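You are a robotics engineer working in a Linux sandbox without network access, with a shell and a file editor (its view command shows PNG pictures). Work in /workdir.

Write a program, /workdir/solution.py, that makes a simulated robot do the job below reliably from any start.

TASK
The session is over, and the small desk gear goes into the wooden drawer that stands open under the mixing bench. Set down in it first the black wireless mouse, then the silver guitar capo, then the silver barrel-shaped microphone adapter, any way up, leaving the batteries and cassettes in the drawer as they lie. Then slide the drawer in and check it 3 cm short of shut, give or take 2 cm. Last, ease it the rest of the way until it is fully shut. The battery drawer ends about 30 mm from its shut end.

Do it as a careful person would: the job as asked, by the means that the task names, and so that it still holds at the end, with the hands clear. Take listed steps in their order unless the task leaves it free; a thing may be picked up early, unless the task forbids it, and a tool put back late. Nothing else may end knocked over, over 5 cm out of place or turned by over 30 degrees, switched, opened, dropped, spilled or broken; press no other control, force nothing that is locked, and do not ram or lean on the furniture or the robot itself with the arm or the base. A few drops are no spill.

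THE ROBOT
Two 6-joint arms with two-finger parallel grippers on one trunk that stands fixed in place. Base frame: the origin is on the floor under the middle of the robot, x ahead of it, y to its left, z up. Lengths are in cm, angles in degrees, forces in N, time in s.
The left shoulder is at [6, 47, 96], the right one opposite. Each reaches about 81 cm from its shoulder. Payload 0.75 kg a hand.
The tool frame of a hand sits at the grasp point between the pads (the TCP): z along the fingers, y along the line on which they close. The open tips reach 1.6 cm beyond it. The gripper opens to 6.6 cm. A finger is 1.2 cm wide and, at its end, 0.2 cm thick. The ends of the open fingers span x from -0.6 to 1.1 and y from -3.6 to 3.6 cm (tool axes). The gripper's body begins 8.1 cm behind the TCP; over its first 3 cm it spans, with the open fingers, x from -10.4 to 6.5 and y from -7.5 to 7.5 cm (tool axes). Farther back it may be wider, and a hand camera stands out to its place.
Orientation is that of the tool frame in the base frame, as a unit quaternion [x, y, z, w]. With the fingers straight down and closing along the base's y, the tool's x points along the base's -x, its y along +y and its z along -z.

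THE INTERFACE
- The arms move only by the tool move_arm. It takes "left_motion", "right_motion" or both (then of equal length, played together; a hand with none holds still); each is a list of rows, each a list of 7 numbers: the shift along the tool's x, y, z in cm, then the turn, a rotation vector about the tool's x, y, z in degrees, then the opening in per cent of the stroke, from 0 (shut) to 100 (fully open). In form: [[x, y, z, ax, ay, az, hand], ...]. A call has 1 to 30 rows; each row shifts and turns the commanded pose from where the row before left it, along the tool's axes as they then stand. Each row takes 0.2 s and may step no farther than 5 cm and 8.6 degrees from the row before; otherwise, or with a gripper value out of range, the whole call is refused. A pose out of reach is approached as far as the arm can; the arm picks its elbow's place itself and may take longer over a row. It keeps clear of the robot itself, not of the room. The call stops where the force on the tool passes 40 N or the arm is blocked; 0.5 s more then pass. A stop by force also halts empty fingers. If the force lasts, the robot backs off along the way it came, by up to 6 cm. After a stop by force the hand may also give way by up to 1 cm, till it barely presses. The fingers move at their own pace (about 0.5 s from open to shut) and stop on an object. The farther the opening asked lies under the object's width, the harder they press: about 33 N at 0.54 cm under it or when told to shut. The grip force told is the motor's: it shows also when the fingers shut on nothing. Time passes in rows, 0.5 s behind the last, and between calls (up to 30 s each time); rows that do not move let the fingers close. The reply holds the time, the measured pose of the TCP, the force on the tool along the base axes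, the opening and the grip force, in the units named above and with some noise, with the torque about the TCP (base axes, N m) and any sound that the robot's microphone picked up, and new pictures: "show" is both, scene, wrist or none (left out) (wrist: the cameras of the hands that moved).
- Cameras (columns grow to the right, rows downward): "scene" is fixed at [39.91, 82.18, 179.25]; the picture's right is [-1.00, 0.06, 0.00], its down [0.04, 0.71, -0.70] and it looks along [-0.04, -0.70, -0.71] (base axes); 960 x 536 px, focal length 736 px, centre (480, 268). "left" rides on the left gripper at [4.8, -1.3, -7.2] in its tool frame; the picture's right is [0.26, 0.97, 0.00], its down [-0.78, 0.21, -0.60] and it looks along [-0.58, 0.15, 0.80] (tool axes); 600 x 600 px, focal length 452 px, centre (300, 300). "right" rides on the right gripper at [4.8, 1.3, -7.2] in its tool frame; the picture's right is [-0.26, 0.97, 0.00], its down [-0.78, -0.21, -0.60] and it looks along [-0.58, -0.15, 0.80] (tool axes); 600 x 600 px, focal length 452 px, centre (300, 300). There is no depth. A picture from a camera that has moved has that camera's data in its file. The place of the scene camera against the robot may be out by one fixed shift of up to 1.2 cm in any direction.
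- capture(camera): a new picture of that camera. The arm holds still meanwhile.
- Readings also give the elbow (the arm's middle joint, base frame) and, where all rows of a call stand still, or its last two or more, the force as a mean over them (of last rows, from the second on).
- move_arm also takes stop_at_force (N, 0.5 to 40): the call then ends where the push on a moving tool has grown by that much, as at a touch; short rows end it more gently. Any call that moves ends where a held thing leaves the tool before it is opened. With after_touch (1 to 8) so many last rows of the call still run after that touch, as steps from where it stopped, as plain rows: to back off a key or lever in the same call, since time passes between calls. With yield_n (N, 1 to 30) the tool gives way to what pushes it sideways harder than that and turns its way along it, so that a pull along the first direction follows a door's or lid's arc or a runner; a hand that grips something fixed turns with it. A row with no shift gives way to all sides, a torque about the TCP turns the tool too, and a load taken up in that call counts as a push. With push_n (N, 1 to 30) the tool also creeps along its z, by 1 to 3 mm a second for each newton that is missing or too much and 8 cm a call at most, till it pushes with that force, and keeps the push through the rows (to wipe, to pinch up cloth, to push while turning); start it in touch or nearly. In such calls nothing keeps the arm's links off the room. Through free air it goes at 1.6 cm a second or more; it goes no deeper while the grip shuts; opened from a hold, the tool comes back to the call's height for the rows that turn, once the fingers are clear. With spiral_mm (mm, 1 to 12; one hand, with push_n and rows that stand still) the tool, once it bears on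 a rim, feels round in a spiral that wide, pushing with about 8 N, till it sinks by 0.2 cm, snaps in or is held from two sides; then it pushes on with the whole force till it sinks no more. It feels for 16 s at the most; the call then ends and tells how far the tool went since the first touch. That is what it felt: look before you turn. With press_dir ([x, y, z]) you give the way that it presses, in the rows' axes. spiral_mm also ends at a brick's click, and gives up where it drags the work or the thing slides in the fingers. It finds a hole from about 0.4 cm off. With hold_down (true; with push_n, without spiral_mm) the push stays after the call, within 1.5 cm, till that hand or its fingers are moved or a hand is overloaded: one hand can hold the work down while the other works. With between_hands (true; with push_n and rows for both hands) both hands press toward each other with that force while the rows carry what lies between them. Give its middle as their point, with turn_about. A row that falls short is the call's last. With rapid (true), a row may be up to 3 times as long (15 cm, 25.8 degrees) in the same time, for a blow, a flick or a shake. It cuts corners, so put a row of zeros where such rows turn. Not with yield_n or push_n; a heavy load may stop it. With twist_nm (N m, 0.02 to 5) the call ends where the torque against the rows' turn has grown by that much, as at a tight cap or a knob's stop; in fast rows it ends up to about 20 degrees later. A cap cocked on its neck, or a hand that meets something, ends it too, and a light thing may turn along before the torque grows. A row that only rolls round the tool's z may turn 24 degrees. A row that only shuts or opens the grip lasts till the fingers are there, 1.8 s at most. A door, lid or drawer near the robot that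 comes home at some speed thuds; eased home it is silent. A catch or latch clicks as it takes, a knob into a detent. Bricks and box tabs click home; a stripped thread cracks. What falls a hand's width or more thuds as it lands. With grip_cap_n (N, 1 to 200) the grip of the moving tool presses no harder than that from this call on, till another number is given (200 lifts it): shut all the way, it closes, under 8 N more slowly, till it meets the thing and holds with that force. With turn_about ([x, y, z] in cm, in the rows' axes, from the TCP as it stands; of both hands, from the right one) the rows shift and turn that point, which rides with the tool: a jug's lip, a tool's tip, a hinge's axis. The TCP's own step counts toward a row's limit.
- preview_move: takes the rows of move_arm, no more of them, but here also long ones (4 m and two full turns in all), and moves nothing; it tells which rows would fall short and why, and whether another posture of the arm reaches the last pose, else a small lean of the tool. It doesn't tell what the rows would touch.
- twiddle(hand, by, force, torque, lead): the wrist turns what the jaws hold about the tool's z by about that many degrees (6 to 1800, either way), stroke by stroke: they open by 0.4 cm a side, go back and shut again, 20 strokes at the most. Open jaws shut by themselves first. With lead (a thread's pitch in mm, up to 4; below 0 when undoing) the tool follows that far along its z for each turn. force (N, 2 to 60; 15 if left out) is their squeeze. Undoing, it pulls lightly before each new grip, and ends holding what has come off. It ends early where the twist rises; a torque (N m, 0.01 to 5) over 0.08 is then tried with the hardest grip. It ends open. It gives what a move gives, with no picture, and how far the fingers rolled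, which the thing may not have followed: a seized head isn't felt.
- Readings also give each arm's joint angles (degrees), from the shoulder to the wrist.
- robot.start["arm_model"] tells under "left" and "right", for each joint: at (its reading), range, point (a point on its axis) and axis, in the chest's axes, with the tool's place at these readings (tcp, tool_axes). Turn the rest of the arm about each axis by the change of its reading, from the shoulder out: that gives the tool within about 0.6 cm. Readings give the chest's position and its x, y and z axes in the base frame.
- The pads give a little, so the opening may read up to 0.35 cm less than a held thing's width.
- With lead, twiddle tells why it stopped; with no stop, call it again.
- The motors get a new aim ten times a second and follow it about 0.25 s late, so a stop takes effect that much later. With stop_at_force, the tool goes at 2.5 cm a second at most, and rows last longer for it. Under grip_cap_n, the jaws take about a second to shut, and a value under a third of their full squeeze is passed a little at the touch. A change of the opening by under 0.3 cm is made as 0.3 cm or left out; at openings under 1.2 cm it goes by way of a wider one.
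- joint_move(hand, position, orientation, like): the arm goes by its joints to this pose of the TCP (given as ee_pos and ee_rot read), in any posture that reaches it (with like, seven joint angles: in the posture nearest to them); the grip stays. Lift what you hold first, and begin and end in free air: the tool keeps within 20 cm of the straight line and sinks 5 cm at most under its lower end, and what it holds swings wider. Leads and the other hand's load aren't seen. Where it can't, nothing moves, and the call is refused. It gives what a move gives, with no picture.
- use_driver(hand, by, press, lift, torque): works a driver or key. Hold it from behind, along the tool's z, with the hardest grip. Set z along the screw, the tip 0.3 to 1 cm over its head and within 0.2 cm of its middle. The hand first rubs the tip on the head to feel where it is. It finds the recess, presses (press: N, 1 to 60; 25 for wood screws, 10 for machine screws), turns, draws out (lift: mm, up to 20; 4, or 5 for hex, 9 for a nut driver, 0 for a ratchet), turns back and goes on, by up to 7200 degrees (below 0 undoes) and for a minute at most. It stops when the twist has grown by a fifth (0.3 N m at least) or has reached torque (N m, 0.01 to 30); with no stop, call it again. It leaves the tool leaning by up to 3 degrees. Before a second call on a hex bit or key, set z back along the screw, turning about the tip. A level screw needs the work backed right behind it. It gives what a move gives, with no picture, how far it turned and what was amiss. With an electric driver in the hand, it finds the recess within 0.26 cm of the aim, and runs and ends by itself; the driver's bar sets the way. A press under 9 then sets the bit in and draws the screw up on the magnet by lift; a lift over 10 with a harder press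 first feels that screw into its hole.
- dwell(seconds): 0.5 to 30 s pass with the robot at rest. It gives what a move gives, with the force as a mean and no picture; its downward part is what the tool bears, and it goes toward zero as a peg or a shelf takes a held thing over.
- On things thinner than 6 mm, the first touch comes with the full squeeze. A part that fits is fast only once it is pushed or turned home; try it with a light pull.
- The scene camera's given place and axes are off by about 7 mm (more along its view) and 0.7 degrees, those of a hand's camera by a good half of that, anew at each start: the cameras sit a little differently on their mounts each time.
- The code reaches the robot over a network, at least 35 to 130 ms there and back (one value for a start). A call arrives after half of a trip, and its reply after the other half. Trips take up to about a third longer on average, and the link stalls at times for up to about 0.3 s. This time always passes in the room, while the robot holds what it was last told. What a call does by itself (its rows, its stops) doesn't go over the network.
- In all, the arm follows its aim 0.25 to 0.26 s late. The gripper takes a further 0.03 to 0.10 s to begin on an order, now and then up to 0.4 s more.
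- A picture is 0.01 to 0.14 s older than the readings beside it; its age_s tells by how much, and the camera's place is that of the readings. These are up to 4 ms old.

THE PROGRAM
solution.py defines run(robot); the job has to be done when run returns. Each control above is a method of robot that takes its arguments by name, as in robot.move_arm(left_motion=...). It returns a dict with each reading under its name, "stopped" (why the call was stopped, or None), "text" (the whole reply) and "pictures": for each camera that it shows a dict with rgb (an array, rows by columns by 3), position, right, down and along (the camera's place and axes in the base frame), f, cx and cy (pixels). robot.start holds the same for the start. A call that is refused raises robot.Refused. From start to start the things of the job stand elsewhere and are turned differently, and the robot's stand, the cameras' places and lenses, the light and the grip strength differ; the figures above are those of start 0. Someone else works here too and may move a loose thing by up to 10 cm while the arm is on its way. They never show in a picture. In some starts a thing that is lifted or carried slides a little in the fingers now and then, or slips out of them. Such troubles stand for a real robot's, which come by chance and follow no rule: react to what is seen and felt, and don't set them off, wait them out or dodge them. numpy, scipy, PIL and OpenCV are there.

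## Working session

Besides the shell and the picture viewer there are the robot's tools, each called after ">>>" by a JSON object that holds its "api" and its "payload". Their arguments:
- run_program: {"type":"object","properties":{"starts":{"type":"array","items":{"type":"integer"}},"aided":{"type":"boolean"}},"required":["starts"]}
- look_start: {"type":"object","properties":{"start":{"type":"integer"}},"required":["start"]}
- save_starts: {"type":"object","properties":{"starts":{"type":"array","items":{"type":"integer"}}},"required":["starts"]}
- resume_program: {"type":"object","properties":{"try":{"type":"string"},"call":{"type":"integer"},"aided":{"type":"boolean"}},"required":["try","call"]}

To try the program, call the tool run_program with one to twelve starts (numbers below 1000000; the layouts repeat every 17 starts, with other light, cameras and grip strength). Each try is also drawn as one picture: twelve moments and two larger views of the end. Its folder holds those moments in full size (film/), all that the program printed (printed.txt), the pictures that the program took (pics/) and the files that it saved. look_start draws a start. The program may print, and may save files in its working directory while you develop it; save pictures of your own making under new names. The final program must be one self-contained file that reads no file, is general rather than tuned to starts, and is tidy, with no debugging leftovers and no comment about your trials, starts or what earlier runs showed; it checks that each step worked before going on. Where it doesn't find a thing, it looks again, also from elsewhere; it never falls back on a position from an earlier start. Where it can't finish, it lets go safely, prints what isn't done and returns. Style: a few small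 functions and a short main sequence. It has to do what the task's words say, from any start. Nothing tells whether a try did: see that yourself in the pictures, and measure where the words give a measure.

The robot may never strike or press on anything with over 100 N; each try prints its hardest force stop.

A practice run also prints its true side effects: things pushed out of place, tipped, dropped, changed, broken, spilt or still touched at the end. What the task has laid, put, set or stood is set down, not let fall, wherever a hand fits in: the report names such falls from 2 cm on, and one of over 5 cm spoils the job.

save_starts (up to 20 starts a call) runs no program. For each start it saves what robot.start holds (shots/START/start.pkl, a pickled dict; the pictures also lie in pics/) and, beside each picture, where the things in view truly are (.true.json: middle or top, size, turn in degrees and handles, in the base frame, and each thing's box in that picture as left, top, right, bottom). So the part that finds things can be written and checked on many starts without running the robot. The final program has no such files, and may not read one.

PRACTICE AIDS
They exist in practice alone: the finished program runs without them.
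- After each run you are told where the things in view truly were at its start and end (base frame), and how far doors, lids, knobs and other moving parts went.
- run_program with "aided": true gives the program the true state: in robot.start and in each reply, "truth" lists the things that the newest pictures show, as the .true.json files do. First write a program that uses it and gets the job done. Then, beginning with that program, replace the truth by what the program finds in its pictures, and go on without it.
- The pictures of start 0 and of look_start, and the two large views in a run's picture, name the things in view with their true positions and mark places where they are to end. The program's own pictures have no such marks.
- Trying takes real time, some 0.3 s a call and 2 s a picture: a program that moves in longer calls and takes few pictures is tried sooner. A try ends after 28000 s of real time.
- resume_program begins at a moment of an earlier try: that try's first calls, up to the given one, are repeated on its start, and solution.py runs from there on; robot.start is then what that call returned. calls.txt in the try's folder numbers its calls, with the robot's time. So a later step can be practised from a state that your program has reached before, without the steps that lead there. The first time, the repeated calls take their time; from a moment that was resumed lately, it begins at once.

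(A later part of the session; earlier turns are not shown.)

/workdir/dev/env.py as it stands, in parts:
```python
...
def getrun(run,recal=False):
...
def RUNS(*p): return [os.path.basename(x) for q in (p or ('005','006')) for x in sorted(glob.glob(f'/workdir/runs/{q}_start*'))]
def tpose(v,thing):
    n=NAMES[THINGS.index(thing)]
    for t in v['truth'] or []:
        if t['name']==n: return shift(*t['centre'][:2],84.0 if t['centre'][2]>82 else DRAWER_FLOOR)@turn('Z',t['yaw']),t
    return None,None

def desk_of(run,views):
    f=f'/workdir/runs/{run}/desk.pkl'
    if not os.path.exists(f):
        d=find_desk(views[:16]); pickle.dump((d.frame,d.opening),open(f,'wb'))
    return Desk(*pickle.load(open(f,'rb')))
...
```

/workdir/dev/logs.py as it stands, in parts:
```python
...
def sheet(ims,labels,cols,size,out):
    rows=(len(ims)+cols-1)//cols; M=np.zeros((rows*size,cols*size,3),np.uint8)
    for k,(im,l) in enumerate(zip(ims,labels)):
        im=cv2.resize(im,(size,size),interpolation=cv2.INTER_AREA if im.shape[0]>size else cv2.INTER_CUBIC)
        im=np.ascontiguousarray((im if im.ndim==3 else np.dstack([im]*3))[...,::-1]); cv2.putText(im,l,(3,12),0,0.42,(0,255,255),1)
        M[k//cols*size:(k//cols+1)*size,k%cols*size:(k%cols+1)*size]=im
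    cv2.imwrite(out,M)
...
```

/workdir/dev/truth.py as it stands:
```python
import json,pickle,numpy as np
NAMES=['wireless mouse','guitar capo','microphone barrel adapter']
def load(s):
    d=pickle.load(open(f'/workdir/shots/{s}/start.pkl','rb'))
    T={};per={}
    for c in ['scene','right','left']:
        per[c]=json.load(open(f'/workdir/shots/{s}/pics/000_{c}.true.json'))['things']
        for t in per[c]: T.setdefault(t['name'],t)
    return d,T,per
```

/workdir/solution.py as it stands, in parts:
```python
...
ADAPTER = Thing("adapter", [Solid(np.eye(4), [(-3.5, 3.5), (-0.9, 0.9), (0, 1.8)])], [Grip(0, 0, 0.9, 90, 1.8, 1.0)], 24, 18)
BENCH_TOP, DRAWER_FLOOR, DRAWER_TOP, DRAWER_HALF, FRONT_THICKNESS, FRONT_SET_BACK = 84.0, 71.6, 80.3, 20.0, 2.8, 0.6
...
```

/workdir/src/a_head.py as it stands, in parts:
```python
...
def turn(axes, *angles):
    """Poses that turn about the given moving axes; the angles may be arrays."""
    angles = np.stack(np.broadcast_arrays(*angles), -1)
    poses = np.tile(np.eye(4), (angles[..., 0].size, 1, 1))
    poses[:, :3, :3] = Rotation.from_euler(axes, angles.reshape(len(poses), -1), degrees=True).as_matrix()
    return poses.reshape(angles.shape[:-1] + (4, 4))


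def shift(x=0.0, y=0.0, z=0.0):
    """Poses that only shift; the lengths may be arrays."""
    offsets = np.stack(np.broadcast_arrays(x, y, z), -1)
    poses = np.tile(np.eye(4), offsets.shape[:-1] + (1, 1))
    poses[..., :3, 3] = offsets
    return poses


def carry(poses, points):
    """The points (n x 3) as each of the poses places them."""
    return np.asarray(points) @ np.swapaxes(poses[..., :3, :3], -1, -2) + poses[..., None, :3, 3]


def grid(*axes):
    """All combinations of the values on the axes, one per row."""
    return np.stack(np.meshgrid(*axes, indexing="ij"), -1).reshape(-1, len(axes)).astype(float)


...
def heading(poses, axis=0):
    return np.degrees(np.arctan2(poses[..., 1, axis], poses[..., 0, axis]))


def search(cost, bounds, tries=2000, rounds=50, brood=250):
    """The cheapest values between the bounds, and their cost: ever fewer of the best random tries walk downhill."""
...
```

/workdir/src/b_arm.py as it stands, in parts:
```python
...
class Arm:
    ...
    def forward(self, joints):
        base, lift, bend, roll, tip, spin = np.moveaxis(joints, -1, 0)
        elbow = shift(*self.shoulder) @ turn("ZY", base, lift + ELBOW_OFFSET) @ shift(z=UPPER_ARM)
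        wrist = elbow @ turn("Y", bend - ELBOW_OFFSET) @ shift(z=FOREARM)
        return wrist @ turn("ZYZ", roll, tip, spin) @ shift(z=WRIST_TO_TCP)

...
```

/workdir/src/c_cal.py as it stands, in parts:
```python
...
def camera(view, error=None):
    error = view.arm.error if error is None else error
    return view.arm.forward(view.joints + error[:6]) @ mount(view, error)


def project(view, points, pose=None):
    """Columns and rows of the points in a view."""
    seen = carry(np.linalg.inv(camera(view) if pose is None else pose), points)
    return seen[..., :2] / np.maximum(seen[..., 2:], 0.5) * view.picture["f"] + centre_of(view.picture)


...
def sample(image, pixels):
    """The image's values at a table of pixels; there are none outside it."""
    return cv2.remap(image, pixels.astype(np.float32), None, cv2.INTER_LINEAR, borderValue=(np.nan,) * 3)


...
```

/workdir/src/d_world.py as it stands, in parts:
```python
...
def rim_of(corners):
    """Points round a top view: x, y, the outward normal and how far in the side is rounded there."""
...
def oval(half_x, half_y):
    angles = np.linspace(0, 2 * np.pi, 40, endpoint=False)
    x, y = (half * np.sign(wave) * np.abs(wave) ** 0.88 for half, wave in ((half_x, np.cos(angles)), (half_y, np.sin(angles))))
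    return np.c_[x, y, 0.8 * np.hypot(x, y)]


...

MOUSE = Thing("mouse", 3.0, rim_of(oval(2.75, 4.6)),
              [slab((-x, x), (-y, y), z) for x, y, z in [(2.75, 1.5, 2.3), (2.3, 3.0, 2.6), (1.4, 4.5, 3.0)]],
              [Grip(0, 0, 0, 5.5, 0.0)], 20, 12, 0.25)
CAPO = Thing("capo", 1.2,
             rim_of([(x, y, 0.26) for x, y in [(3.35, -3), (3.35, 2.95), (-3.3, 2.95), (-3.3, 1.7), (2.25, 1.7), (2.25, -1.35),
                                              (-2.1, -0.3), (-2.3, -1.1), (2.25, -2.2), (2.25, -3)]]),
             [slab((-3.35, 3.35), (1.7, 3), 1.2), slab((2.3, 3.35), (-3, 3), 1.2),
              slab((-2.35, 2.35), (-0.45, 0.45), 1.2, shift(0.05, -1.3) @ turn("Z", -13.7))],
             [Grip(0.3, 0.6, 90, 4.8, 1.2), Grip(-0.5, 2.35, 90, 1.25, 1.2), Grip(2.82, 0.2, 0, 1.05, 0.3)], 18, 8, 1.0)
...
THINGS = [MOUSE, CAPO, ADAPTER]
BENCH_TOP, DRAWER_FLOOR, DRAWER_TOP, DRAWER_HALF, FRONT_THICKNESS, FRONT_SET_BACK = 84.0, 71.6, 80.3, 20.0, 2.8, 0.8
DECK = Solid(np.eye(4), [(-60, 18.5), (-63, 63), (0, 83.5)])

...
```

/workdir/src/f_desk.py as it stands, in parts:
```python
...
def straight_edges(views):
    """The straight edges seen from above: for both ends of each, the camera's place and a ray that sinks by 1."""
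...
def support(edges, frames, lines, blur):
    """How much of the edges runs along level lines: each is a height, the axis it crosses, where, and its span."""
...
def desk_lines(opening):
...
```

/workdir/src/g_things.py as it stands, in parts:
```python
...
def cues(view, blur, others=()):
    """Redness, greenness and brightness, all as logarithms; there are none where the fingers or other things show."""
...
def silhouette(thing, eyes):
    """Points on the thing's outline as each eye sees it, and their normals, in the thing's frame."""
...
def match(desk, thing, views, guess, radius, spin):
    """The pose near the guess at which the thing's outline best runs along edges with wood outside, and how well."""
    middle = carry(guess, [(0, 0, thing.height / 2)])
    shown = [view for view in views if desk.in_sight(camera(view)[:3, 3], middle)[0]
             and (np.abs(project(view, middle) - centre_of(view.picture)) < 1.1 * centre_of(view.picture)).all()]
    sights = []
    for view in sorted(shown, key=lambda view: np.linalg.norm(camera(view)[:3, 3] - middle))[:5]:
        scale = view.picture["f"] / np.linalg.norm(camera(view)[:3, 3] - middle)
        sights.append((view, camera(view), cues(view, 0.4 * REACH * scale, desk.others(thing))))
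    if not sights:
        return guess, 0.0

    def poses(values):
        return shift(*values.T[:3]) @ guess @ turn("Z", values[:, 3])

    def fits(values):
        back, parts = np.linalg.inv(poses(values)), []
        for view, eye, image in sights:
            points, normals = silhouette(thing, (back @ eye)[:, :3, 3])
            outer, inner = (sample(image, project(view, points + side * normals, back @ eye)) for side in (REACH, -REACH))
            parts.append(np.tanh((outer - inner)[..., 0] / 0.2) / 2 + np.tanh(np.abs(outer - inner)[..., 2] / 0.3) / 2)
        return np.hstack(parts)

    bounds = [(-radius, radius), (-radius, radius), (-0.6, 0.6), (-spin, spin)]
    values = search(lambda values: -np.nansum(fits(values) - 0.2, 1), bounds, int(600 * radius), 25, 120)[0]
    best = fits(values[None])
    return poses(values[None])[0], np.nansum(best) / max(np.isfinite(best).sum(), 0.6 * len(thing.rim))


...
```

```bash
cd /workdir && cat > dev/q10.py <<'E'
exec(open('/workdir/dev/env.py').read())
ims=[];labs=[]
for run in RUNS()[:10:3]:
    arms,views,V,B=getrun(run); d=desk_of(run,views)
    for v,w in zip(views,V):
        if w['tag'] in('look 3','look front3','look 0','look front0'):
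            now=[t['now'] for t in w['truth'] if t['name']=='battery drawer'][0]; F=FRONT_SET_BACK-now
            im=(255*(v.picture['rgb']/255)**0.6).astype(np.uint8)
            for (u,z,h),c in (((0,84,30),(255,0,0)),((0,81,30),(255,0,0)),((F,80.3,22.8),(0,255,0)),((F,70.2,22.8),(0,255,255)),((F-3.4,75,6),(255,255,0))):
                for q in project(v,carry(d.frame,[(u,y,z) for y in np.arange(-h,h+.1,2)])):
                    if np.abs(q).max()<2000: cv2.circle(im,tuple(q.round().astype(int)),2,c,-1)
            ims.append(im); labs.append('%s %s %.1f'%(run[4:],w['tag'],now))
sheet(ims,labs,4,450,'/workdir/dev/m1.png')
E
python dev/q10.py
```

```text
(no output)
```

View /workdir/dev/m1.png

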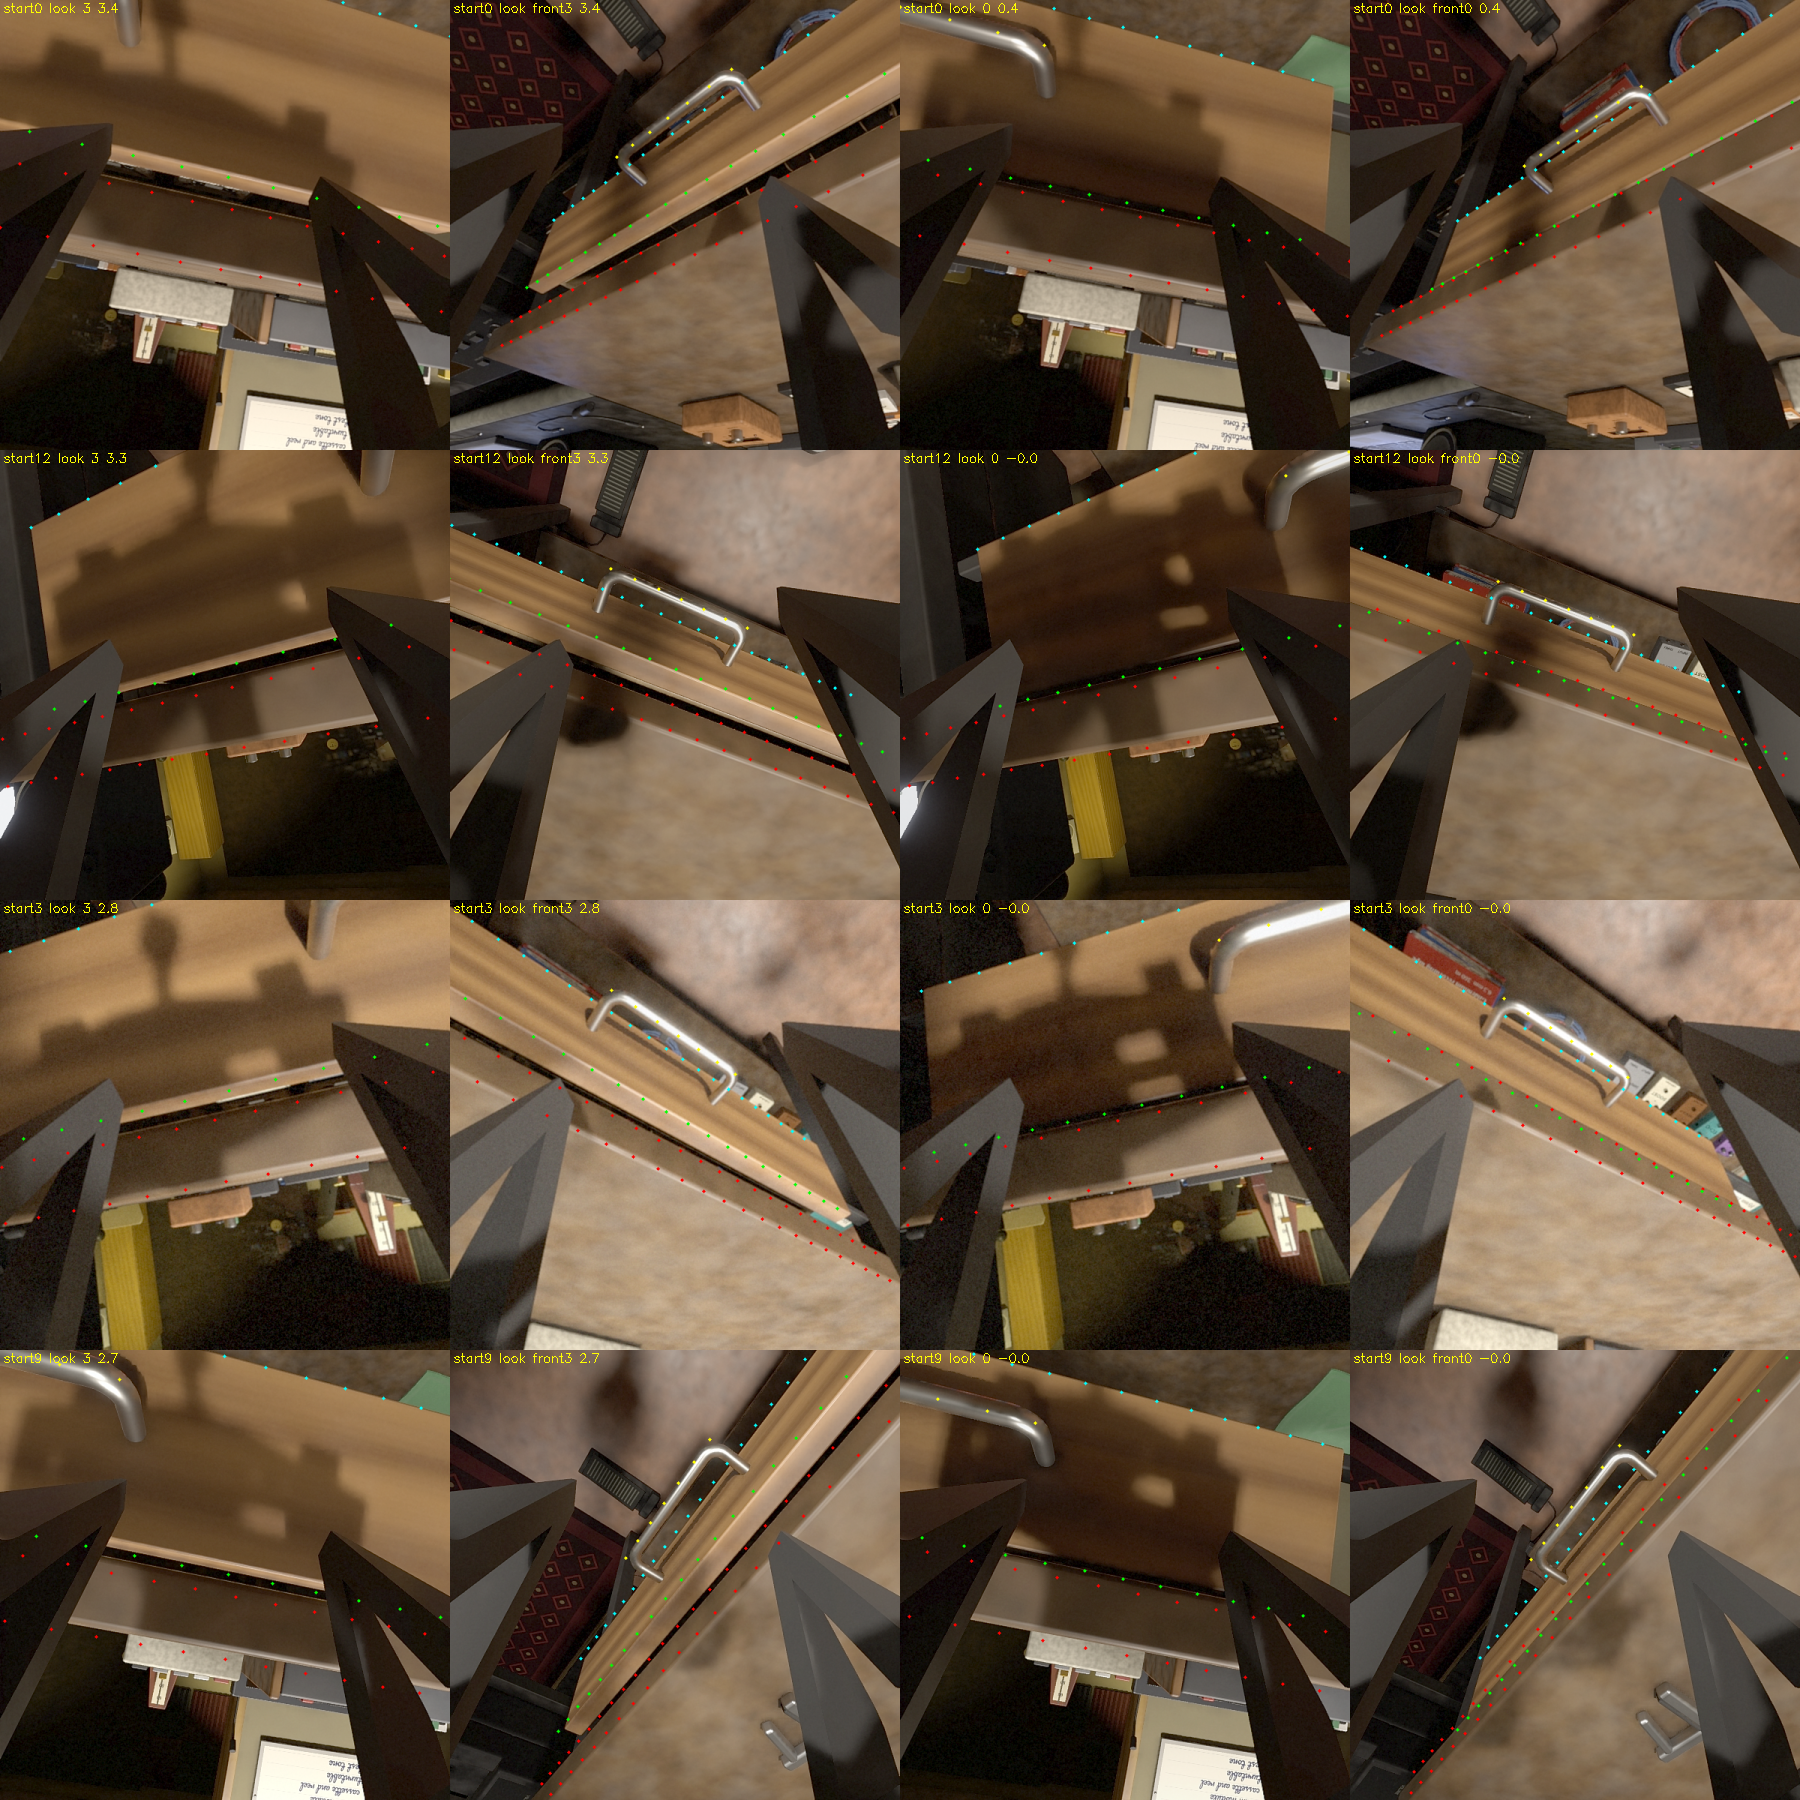

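```bash
cd /workdir && cat >> src/f_desk.py <<'E'


def measure_opening(desk, views):
    """How far the nearly shut drawer stands open, by its front's lower edge and its handle against the bench's edge."""
    slips, openings = grid(np.arange(-1, 1, 0.1), np.arange(-1, 10, 0.1)).T
    front = FRONT_SET_BACK - openings
    lines = [(FRONT_BOTTOM, 0, front, -DRAWER_HALF, DRAWER_HALF)]
    lines += [(HANDLE_HEIGHT, 0, front - HANDLE_OUT + side, -HANDLE_HALF, HANDLE_HALF) for side in (-0.45, 0.45)]
    fits = support(straight_edges(views), desk.frame @ shift(slips), lines + desk_lines(0)[0], 0.25)
    return openings[fits.argmax()]
E
python - <<'E'
s=open('/workdir/src/d_world.py').read()
s=s.replace("DECK = Solid","FRONT_BOTTOM, HANDLE_HEIGHT, HANDLE_OUT, HANDLE_HALF = 70.2, 75.0, 3.4, 6.0\nDECK = Solid")
open('/workdir/src/d_world.py','w').write(s)
s=open('/workdir/src/g_things.py').read()
s=s.replace("values = search(lambda values: -np.nansum(fits(values) - 0.2, 1), bounds, int(600 * radius), 25, 120)[0]","values = search(lambda values: 4 * values[:, 2] ** 2 - np.nansum(fits(values) - 0.2, 1), bounds, int(600 * radius), 25, 120)[0]").replace("(-0.6, 0.6), (-spin","(-0.8, 0.8), (-spin")
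open('/workdir/src/g_things.py','w').write(s)
E
cat > dev/q11.py <<'E'
exec(open('/workdir/dev/env.py').read())
for run in RUNS():
    arms,views,V,B=getrun(run); d=desk_of(run,views); out=[]
    for v,w in zip(views,V):
        if w['tag'] in('look 3','look front3','look 0','look front0'):
            now=[t['now'] for t in w['truth'] if t['name']=='battery drawer'][0]
            out.append('%s %.1f->%.1f'%(w['tag'][5:],now,measure_opening(d,[v])))
    print(run,' | '.join(out))
E
cat > dev/q12.py <<'E'
exec(open('/workdir/dev/env.py').read())
np.set_printoptions(precision=2)
# shape of the mouse, each view fitted alone
G=[]
for run in RUNS():
    arms,views,V,B=getrun(run); d=desk_of(run,views); k=0
    for v,w in zip(views,V):
        if w['tag'] in('look mouse','look hover mouse','look after mouse') and k<6:
            e,t=tpose(w,MOUSE)
            if e is not None and (np.abs(project(v,[e[:3,3]])-300)<250).all(): G.append((d,v,e,w['tag'])); k+=1
def mk(s):
    a,b,p,k,h=s; t=np.linspace(0,2*np.pi,40,endpoint=False); x,y=(q*np.sign(w)*np.abs(w)**p for q,w in((a,np.cos(t)),(b,np.sin(t))))
    return MOUSE._replace(rim=rim_of(np.c_[x,y,k*np.hypot(x,y)]),height=h)
s=np.array([2.75,4.6,.88,.8,3.0]); I=[cues(v,0.08*v.picture['f']/np.linalg.norm((camera(v)-e)[:3,3])) for d,v,e,_ in G]
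for it in range(4):
    P=[match(d,mk(s),[v],e,1.5,10) for d,v,e,_ in G]; print(np.mean([c for p,c in P]),np.mean([(p-g[2])[:3,3] for (p,c),g in zip(P,G)],0),np.std([heading(p)-heading(g[2]) for (p,c),g in zip(P,G)]))
    def f(s):
        th=mk(s); tot=[]
        for (d,v,e,_),(p,c),im in zip(G,P,I):
            T=(np.linalg.inv(p)@camera(v))[None]; q,n=silhouette(th,T[:,:3,3]); o,i=(sample(im,project(v,q+k*n,T)) for k in(.2,-.2))
            tot.append(np.nanmean(np.tanh((o-i)[...,0]/.2)/2+np.tanh(np.abs(o-i)[...,2]/.3)/2))
        return -np.mean(tot)
    s=minimize(f,s,method='Nelder-Mead',options=dict(maxfev=150,initial_simplex=s+np.r_[np.zeros((1,5)),0.1*np.eye(5)])).x; print(s)
E
sed -i '1a from scipy.optimize import minimize' dev/env.py
export OMP_NUM_THREADS=1; python dev/q11.py > dev/o1.txt & python dev/q12.py > dev/o2.txt; wait; cat dev/o[12].txt
```

```text
005_start0 3 3.4->2.8 | front3 3.4->3.3 | 0 0.4->0.4 | front0 0.4->0.2
005_start5 3 3.5->3.6 | front3 3.5->3.5 | 0 0.2->-0.1 | front0 0.2->0.1
006_start1 3 3.4->2.8 | front3 3.4->3.3 | 0 -0.0->0.6 | front0 -0.0->-0.1
006_start12 3 3.3->2.3 | front3 3.3->2.0 | 0 -0.0->0.9 | front0 -0.0->-0.1
006_start15 3 1.9->2.1 | front3 1.9->1.5 | 0 -0.0->0.2 | front0 -0.0->-0.1
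006_start2 3 2.9->3.5 | front3 2.9->2.7 | 0 -0.0->0.6 | front0 -0.0->-0.1
006_start3 3 2.8->3.0 | front3 2.8->2.7 | 0 -0.0->0.2 | front0 -0.0->-0.1
006_start4 3 3.3->2.9 | front3 3.3->3.3 | 0 -0.0->-0.5 | front0 -0.0->-0.1
006_start7 3 3.4->2.4 | front3 3.4->3.1 | 0 -0.0->-0.9 | front0 -0.0->-0.2
006_start9 3 2.7->2.0 | front3 2.7->-1.0 | 0 -0.0->-0.6 | front0 -0.0->-0.0
0.7566673524945132 [-0.31  0.11 -0.05] 4.192472640765438
[2.66 4.59 0.84 0.69 2.99]
0.7815930669635868 [-0.38  0.12 -0.03] 3.8792980323241673
[2.59 4.59 0.82 0.61 2.98]
0.7989936850527631 [-0.45  0.1  -0.02] 3.6993311814072767
[2.55 4.61 0.83 0.55 2.97]
0.8123240161298514 [-0.46  0.09 -0.04] 3.0281046759929136
[2.5  4.59 0.81 0.5  2.96]
```

```bash
cd /workdir && sed -i 's/\*\* 0.88 for half/** 0.84 for half/; s/0.8 \* np.hypot(x, y)/0.7 * np.hypot(x, y)/; s/oval(2.75, 4.6)/oval(2.65, 4.6)/' src/d_world.py && cat > dev/q11.py <<'E'
exec(open('/workdir/dev/env.py').read())
def meas(desk,views,mode):
    slips, openings = grid(np.arange(-1, 1, 0.1), np.arange(-1, 10, 0.1)).T
    front = FRONT_SET_BACK - openings
    lines = [(FRONT_BOTTOM, 0, front, -DRAWER_HALF, DRAWER_HALF)]
    lines += [(HANDLE_HEIGHT, 0, front - HANDLE_OUT + side, -HANDLE_HALF, HANDLE_HALF) for side in (-0.45, 0.45)]
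    b,f,_=desk_lines(openings)
    if mode==1: lines+=f
    if mode==2: lines+=[(h,a,np.where(p<-0.2,p,99),l,u) for h,a,p,l,u in f]
    if mode==3: lines+=f[:1]
    fits = support(straight_edges(views), desk.frame @ shift(slips), lines + b, 0.25)
    return openings[fits.argmax()]
for run in RUNS():
    arms,views,V,B=getrun(run); d=desk_of(run,views); out=[]
    for k,(v,w) in enumerate(zip(views,V)):
        if w['tag'] in('look front3','look front0'):
            now=[t['now'] for t in w['truth'] if t['name']=='battery drawer'][0]
            out.append('%.1f-> %s %s'%(now,np.array([meas(d,[v],m) for m in range(4)]),np.array([meas(d,views[k-1:k+1],m) for m in range(4)])))
    print(run[4:].ljust(8),' | '.join(out))
E
cat > dev/q13.py <<'E'
exec(open('/workdir/dev/env.py').read())
np.set_printoptions(precision=2)
rng=np.random.default_rng(1)
def yerr(th,p,e): return (heading(p)-heading(e)+(180 if th is CAPO else 90))%(360 if th is CAPO else 180)-(180 if th is CAPO else 90)
for run in RUNS():
    arms,views,V,B=getrun(run); d=desk_of(run,views); seen=set()
    for th in THINGS:
      for i,(v,w) in enumerate(zip(views,V)):
        if w['tag']=='look hover '+th.name and V[i+1]['tag']=='look down '+th.name and (th.name,v.arm.side) not in seen:
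            seen.add((th.name,v.arm.side))
            e,t=tpose(w,th)
            if e is None: continue
            g,s0=match(d,th,views[:16],e,1.5,10)
            if s0<0.5: g,s0=match(d,th,views[i-2:i],e,1.5,10)
            g[2,3]=84; H=np.linalg.inv(v.arm.forward(v.joints+v.arm.error[:6])); out=[]
            for vs in ([v],[views[i+1]]):
                p,s=match(d,th,vs,g,4,40); dd=(p-g)[:3,3]; out.append('%.2f (lat %5.2f tot %4.2f z %5.2f %3.0f)'%(s,(H[:3,:3]@dd)[1],np.hypot(*dd[:2]),dd[2],yerr(th,p,g)))
            neg=[]
            for a in range(6):
                q=shift(*turn('Z',rng.uniform(0,360))[:3,0]*rng.uniform(4,10))@e@turn('Z',rng.uniform(-30,30))
                if (np.abs(project(v,[q[:3,3]])-300)>290).any(): continue
                p,s=match(d,th,[v],q,4,40)
                neg.append('%.2f%s'%(s,'!' if np.hypot(*(p-q)[:2,3])<2.2 and abs(yerr(th,p,q))<18 else ''))
            print('%-10s %-8s %.2f'%(run[4:],th.name,s0),*out,*neg)
E
export OMP_NUM_THREADS=1; python dev/q11.py > dev/o1.txt & python dev/q13.py > dev/o2.txt; wait; cat dev/o1.txt; sort -k2,2 -s dev/o2.txt
```

```text
start0     adapter  0.52 0.52 (lat -0.25 tot 1.54 z -0.19   7) 0.69 (lat -0.40 tot 2.08 z -0.33   6) 0.49 0.50 0.42 0.46
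start5     adapter  0.66 0.65 (lat  0.27 tot 3.21 z -0.48  -5) 0.65 (lat  0.10 tot 4.19 z -0.21  -6) 0.39 0.66 0.67 0.34 0.02
start1     adapter  0.60 0.61 (lat  0.07 tot 0.28 z -0.10   5) 0.69 (lat  0.06 tot 0.92 z -0.53   2) 0.39 0.44 0.61 0.43 0.49
start2     adapter  0.71 0.60 (lat  0.08 tot 0.07 z -0.22   3) 0.58 (lat -0.06 tot 0.34 z -0.32  -4) 0.47 0.61 0.00 0.37 0.56
start3     adapter  0.56 0.60 (lat -0.01 tot 0.29 z  0.13   1) 0.62 (lat -0.33 tot 1.83 z -0.19   5) 0.37 0.41 0.41 0.37
start4     adapter  0.68 0.56 (lat -0.37 tot 0.43 z -0.35  -0) 0.64 (lat  0.37 tot 1.42 z -0.30   8) 0.34 0.45 0.55 0.56 0.48
start7     adapter  0.67 0.78 (lat -0.05 tot 0.50 z -0.28   1) 0.70 (lat -0.01 tot 0.46 z -0.24   1) 0.49 0.30 0.40 0.35 0.19 0.45
start9     adapter  0.58 0.61 (lat  1.54 tot 2.00 z  0.19   3) 0.60 (lat  1.22 tot 1.82 z  0.26   0) 0.60 0.61! 0.60 0.61
start0     capo     0.66 0.81 (lat -0.19 tot 0.20 z -0.09  -2) 0.83 (lat -0.36 tot 0.83 z -0.33  -3) 0.62 0.31 0.34 0.80 0.55
start5     capo     0.66 0.81 (lat -0.15 tot 1.00 z  0.26   1) 0.74 (lat -0.18 tot 1.44 z  0.33  -0) 0.42 0.45 0.18 0.00 0.72 0.76
start1     capo     0.69 0.79 (lat  0.19 tot 0.40 z -0.13   1) 0.72 (lat  0.13 tot 0.43 z -0.11   2) 0.80 0.37 0.28 0.45 0.44
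start2     capo     0.77 0.90 (lat  0.17 tot 0.23 z -0.37  -2) 0.68 (lat  0.07 tot 0.10 z -0.36  -4) 0.90 0.90 0.59 0.70
start3     capo     0.68 0.75 (lat -0.03 tot 0.67 z -0.44  -0) 0.77 (lat  0.12 tot 0.99 z -0.54   2) 0.40 0.41 0.51
start4     capo     0.66 0.87 (lat -0.28 tot 1.07 z  0.08  -0) 0.82 (lat -0.45 tot 1.25 z -0.03  -1) 0.26 0.51 0.32 0.16
start7     capo     0.66 0.76 (lat -0.04 tot 0.04 z  0.02  -0) 0.75 (lat -0.36 tot 2.06 z -0.67  -1) 0.77 0.54 0.51 0.39 0.77
start9     capo     0.62 0.81 (lat  0.07 tot 0.55 z -0.57   2) 0.80 (lat  0.09 tot 0.31 z -0.50   3) 0.46 0.54 0.43 0.42
start0     mouse    0.78 0.78 (lat -0.07 tot 0.08 z -0.39  -0) 0.79 (lat -0.05 tot 0.10 z -0.41  -1) 0.35 0.48 0.37 0.44
start5     mouse    0.80 0.70 (lat -0.00 tot 0.05 z  0.16   2) 0.74 (lat -0.11 tot 0.50 z  0.57   5) 0.73 0.38 0.69 0.35 0.67
start1     mouse    0.76 0.69 (lat -0.28 tot 0.30 z -0.15  -2) 0.60 (lat -0.08 tot 1.53 z -0.65 -15) 0.61 0.65 0.43
start2     mouse    0.79 0.73 (lat -0.02 tot 0.21 z -0.60  -0) 0.73 (lat  0.04 tot 0.38 z -0.59   2) 0.56 0.56 0.57! 0.74 0.26
start3     mouse    0.78 0.80 (lat -0.07 tot 0.22 z -0.46   3) 0.85 (lat -0.44 tot 0.44 z -0.20  -0) 0.69 0.45 0.42
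start4     mouse    0.84 0.69 (lat  0.16 tot 0.70 z  0.10   1) 0.63 (lat  0.04 tot 0.60 z  0.21   3) 0.70 0.38 0.34 0.47
start4     mouse    0.76 0.78 (lat -0.03 tot 0.21 z -0.14  -2) 0.70 (lat -0.09 tot 0.48 z -0.01  -5) 0.76 0.46 0.40
start7     mouse    0.80 0.77 (lat  0.09 tot 0.30 z -0.25   0) 0.68 (lat  0.06 tot 0.05 z -0.78 -10) 0.71 0.32! 0.20 0.71
start7     mouse    0.71 0.79 (lat  0.07 tot 0.18 z -0.30  -5) 0.89 (lat  0.81 tot 1.52 z  0.23  14) 0.67 0.61 0.74
start9     mouse    0.78 0.60 (lat  1.19 tot 1.19 z -0.52 -12) 0.67 (lat -0.32 tot 0.76 z -0.05  25) 0.61 0.60 0.51 0.57
start12    adapter  0.71 0.68 (lat -0.66 tot 1.67 z  0.01   2) 0.70 (lat -0.74 tot 4.04 z  0.31 -23) 0.69 0.64 0.39 0.64 0.69 0.44
start15    adapter  0.73 0.75 (lat -0.25 tot 0.47 z -0.08   1) 0.66 (lat -0.65 tot 1.87 z  0.20   7) 0.76 0.75
start12    capo     0.68 0.78 (lat -0.10 tot 0.45 z -0.13  -1) 0.60 (lat  0.29 tot 0.30 z -0.12 -18) 0.79 0.48 0.23 0.36
start15    capo     0.79 0.80 (lat -0.06 tot 0.41 z -0.08  -0) 0.77 (lat -0.18 tot 0.47 z -0.03  -2) 0.41 0.39
start12    mouse    0.78 0.90 (lat -0.21 tot 1.36 z  0.17   9) 0.78 (lat -0.16 tot 1.87 z -0.06  34) 0.41
start12    mouse    0.51 0.81 (lat  0.20 tot 2.87 z -0.16   2) 0.83 (lat  0.51 tot 4.65 z  0.55   3) 0.59 0.81 0.60 0.37 0.48
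start15    mouse    0.79 0.74 (lat  0.47 tot 0.49 z  0.06 -15) 0.74 (lat  0.57 tot 0.54 z -0.32  -9) 0.34 0.35 0.38 0.76 0.79 0.41
start15    mouse    0.77 0.70 (lat  0.06 tot 0.18 z -0.00  -3) 0.78 (lat  0.47 tot 1.26 z  0.27   3) 0.28 0.62 0.70 0.53Traceback (most recent call last):
  File "/workdir/dev/q11.py", line 18, in <module>
    out.append('%.1f-> %s %s'%(now,np.array([meas(d,[v],m) for m in range(4)]),np.array([meas(d,views[k-1:k+1],m) for m in range(4)])))
                                                                                         ~~~~^^^^^^^^^^^^^^^^^^^^
  File "/workdir/dev/q11.py", line 11, in meas
    fits = support(straight_edges(views), desk.frame @ shift(slips), lines + b, 0.25)
                   ~~~~~~~~~~~~~~^^^^^^^
  File "/workdir/src/f_desk.py", line 10, in straight_edges
    grey = (255 * (cv2.cvtColor(view.picture["rgb"], cv2.COLOR_RGB2GRAY) / 255) ** 0.6).astype(np.uint8)
                                ^^^^^^^^^^^^
AttributeError: 'NoneType' object has no attribute 'picture'
```

```bash
cd /workdir && sed -i 's/views\[k-1:k+1\]/[x for x in views[k-1:k+1] if x]/' dev/q11.py && cat >> dev/env.py <<'E'
def draw(v,items,gamma=0.7):
    im=(255*(v.picture['rgb']/255)**gamma).astype(np.uint8)
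    for th,p,c in items:
        T=(np.linalg.inv(p)@camera(v))[None]; q,n=silhouette(th,T[:,:3,3])
        for x in project(v,q,T)[0]:
            if np.abs(x).max()<3000: cv2.circle(im,tuple(x.round().astype(int)),2,c,-1)
    return im
E
cat > dev/q14.py <<'E'
exec(open('/workdir/dev/env.py').read())
ims=[];labs=[]
for run,th in (('006_start9',MOUSE),('006_start15',MOUSE),('006_start12',MOUSE),('005_start5',ADAPTER),('006_start12',ADAPTER),('005_start0',ADAPTER)):
    arms,views,V,B=getrun(run); d=desk_of(run,views)
    i=[i for i,w in enumerate(V) if w['tag']=='look hover '+th.name and V[i+1]['tag']=='look down '+th.name][0]
    e,t=tpose(V[i],th); g,s0=match(d,th,views[:16],e,1.5,10); g[2,3]=84
    for v in views[i:i+2]:
        p,s=match(d,th,[v],g,4,40); ims.append(draw(v,[(th,g,(0,255,0)),(th,p,(255,0,0))])); labs.append('%s %.2f'%(run,s))
sheet(ims,labs,4,450,'dev/m1.png')
E
export OMP_NUM_THREADS=1; python dev/q11.py & python dev/q14.py; wait
```

```text
start0   3.4-> [3.3 3.4 3.3 3.3] [3.3 3.4 3.3 3.3] | 0.4-> [ 0.2 -0.9  7.8  0.2] [ 0.2 -0.9  7.8  0.2]
start5   3.5-> [3.5 3.5 3.5 3.5] [3.5 3.5 3.5 3.5] | 0.2-> [0.1 2.4 0.1 0.2] [0.1 2.4 0.1 0.2]
start1   3.4-> [3.3 3.3 3.3 3.3] [3.3 3.4 3.3 3.3] | -0.0-> [-0.1 -0.   6.4  0.3] [-0.  -0.  -0.   0.1]
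start12  3.3-> [2.  2.2 3.2 2.1] [2.1 2.2 3.2 2.1] | -0.0-> [-0.1  0.4  7.9  0.4] [-0.1  0.4 -0.1 -0.1]
start15  1.9-> [1.5 3.7 3.9 1.5] [1.5 3.7 3.9 1.5] | -0.0-> [-0.1 -0.  -0.1 -0.1] [-0.1 -0.  -0.1 -0.1]
start2   2.9-> [2.7 2.7 2.7 2.7] [2.7 2.7 2.7 2.7] | -0.0-> [-0.1  0.5 -0.1 -0.1] [-0.1 -0.1 -0.1 -0.1]
start3   2.8-> [2.7 2.6 2.7 2.7] [2.6 2.6 2.7 2.7] | -0.0-> [-0.1 -0.2  6.5 -0.1] [-0.1 -0.2 -0.1 -0.1]
start4   3.3-> [3.3 3.3 3.3 3.3] [3.3 3.3 3.2 3.3] | -0.0-> [-0.1  0.4  7.3  4.9] [-0.2  0.5 -0.2 -0.2]
start7   3.4-> [3.1 3.2 3.2 3.1] [3.2 3.2 3.2 3.2] | -0.0-> [-0.2  7.6  7.6 -0.2] [-0.2  7.6  7.6 -0.1]
start9   2.7-> [-1.   2.6  2.6  2.6] [2.6 2.6 2.6 2.6] | -0.0-> [-0.   2.9  4.8  0.5] [-0.   2.9  4.8  0.5]
```

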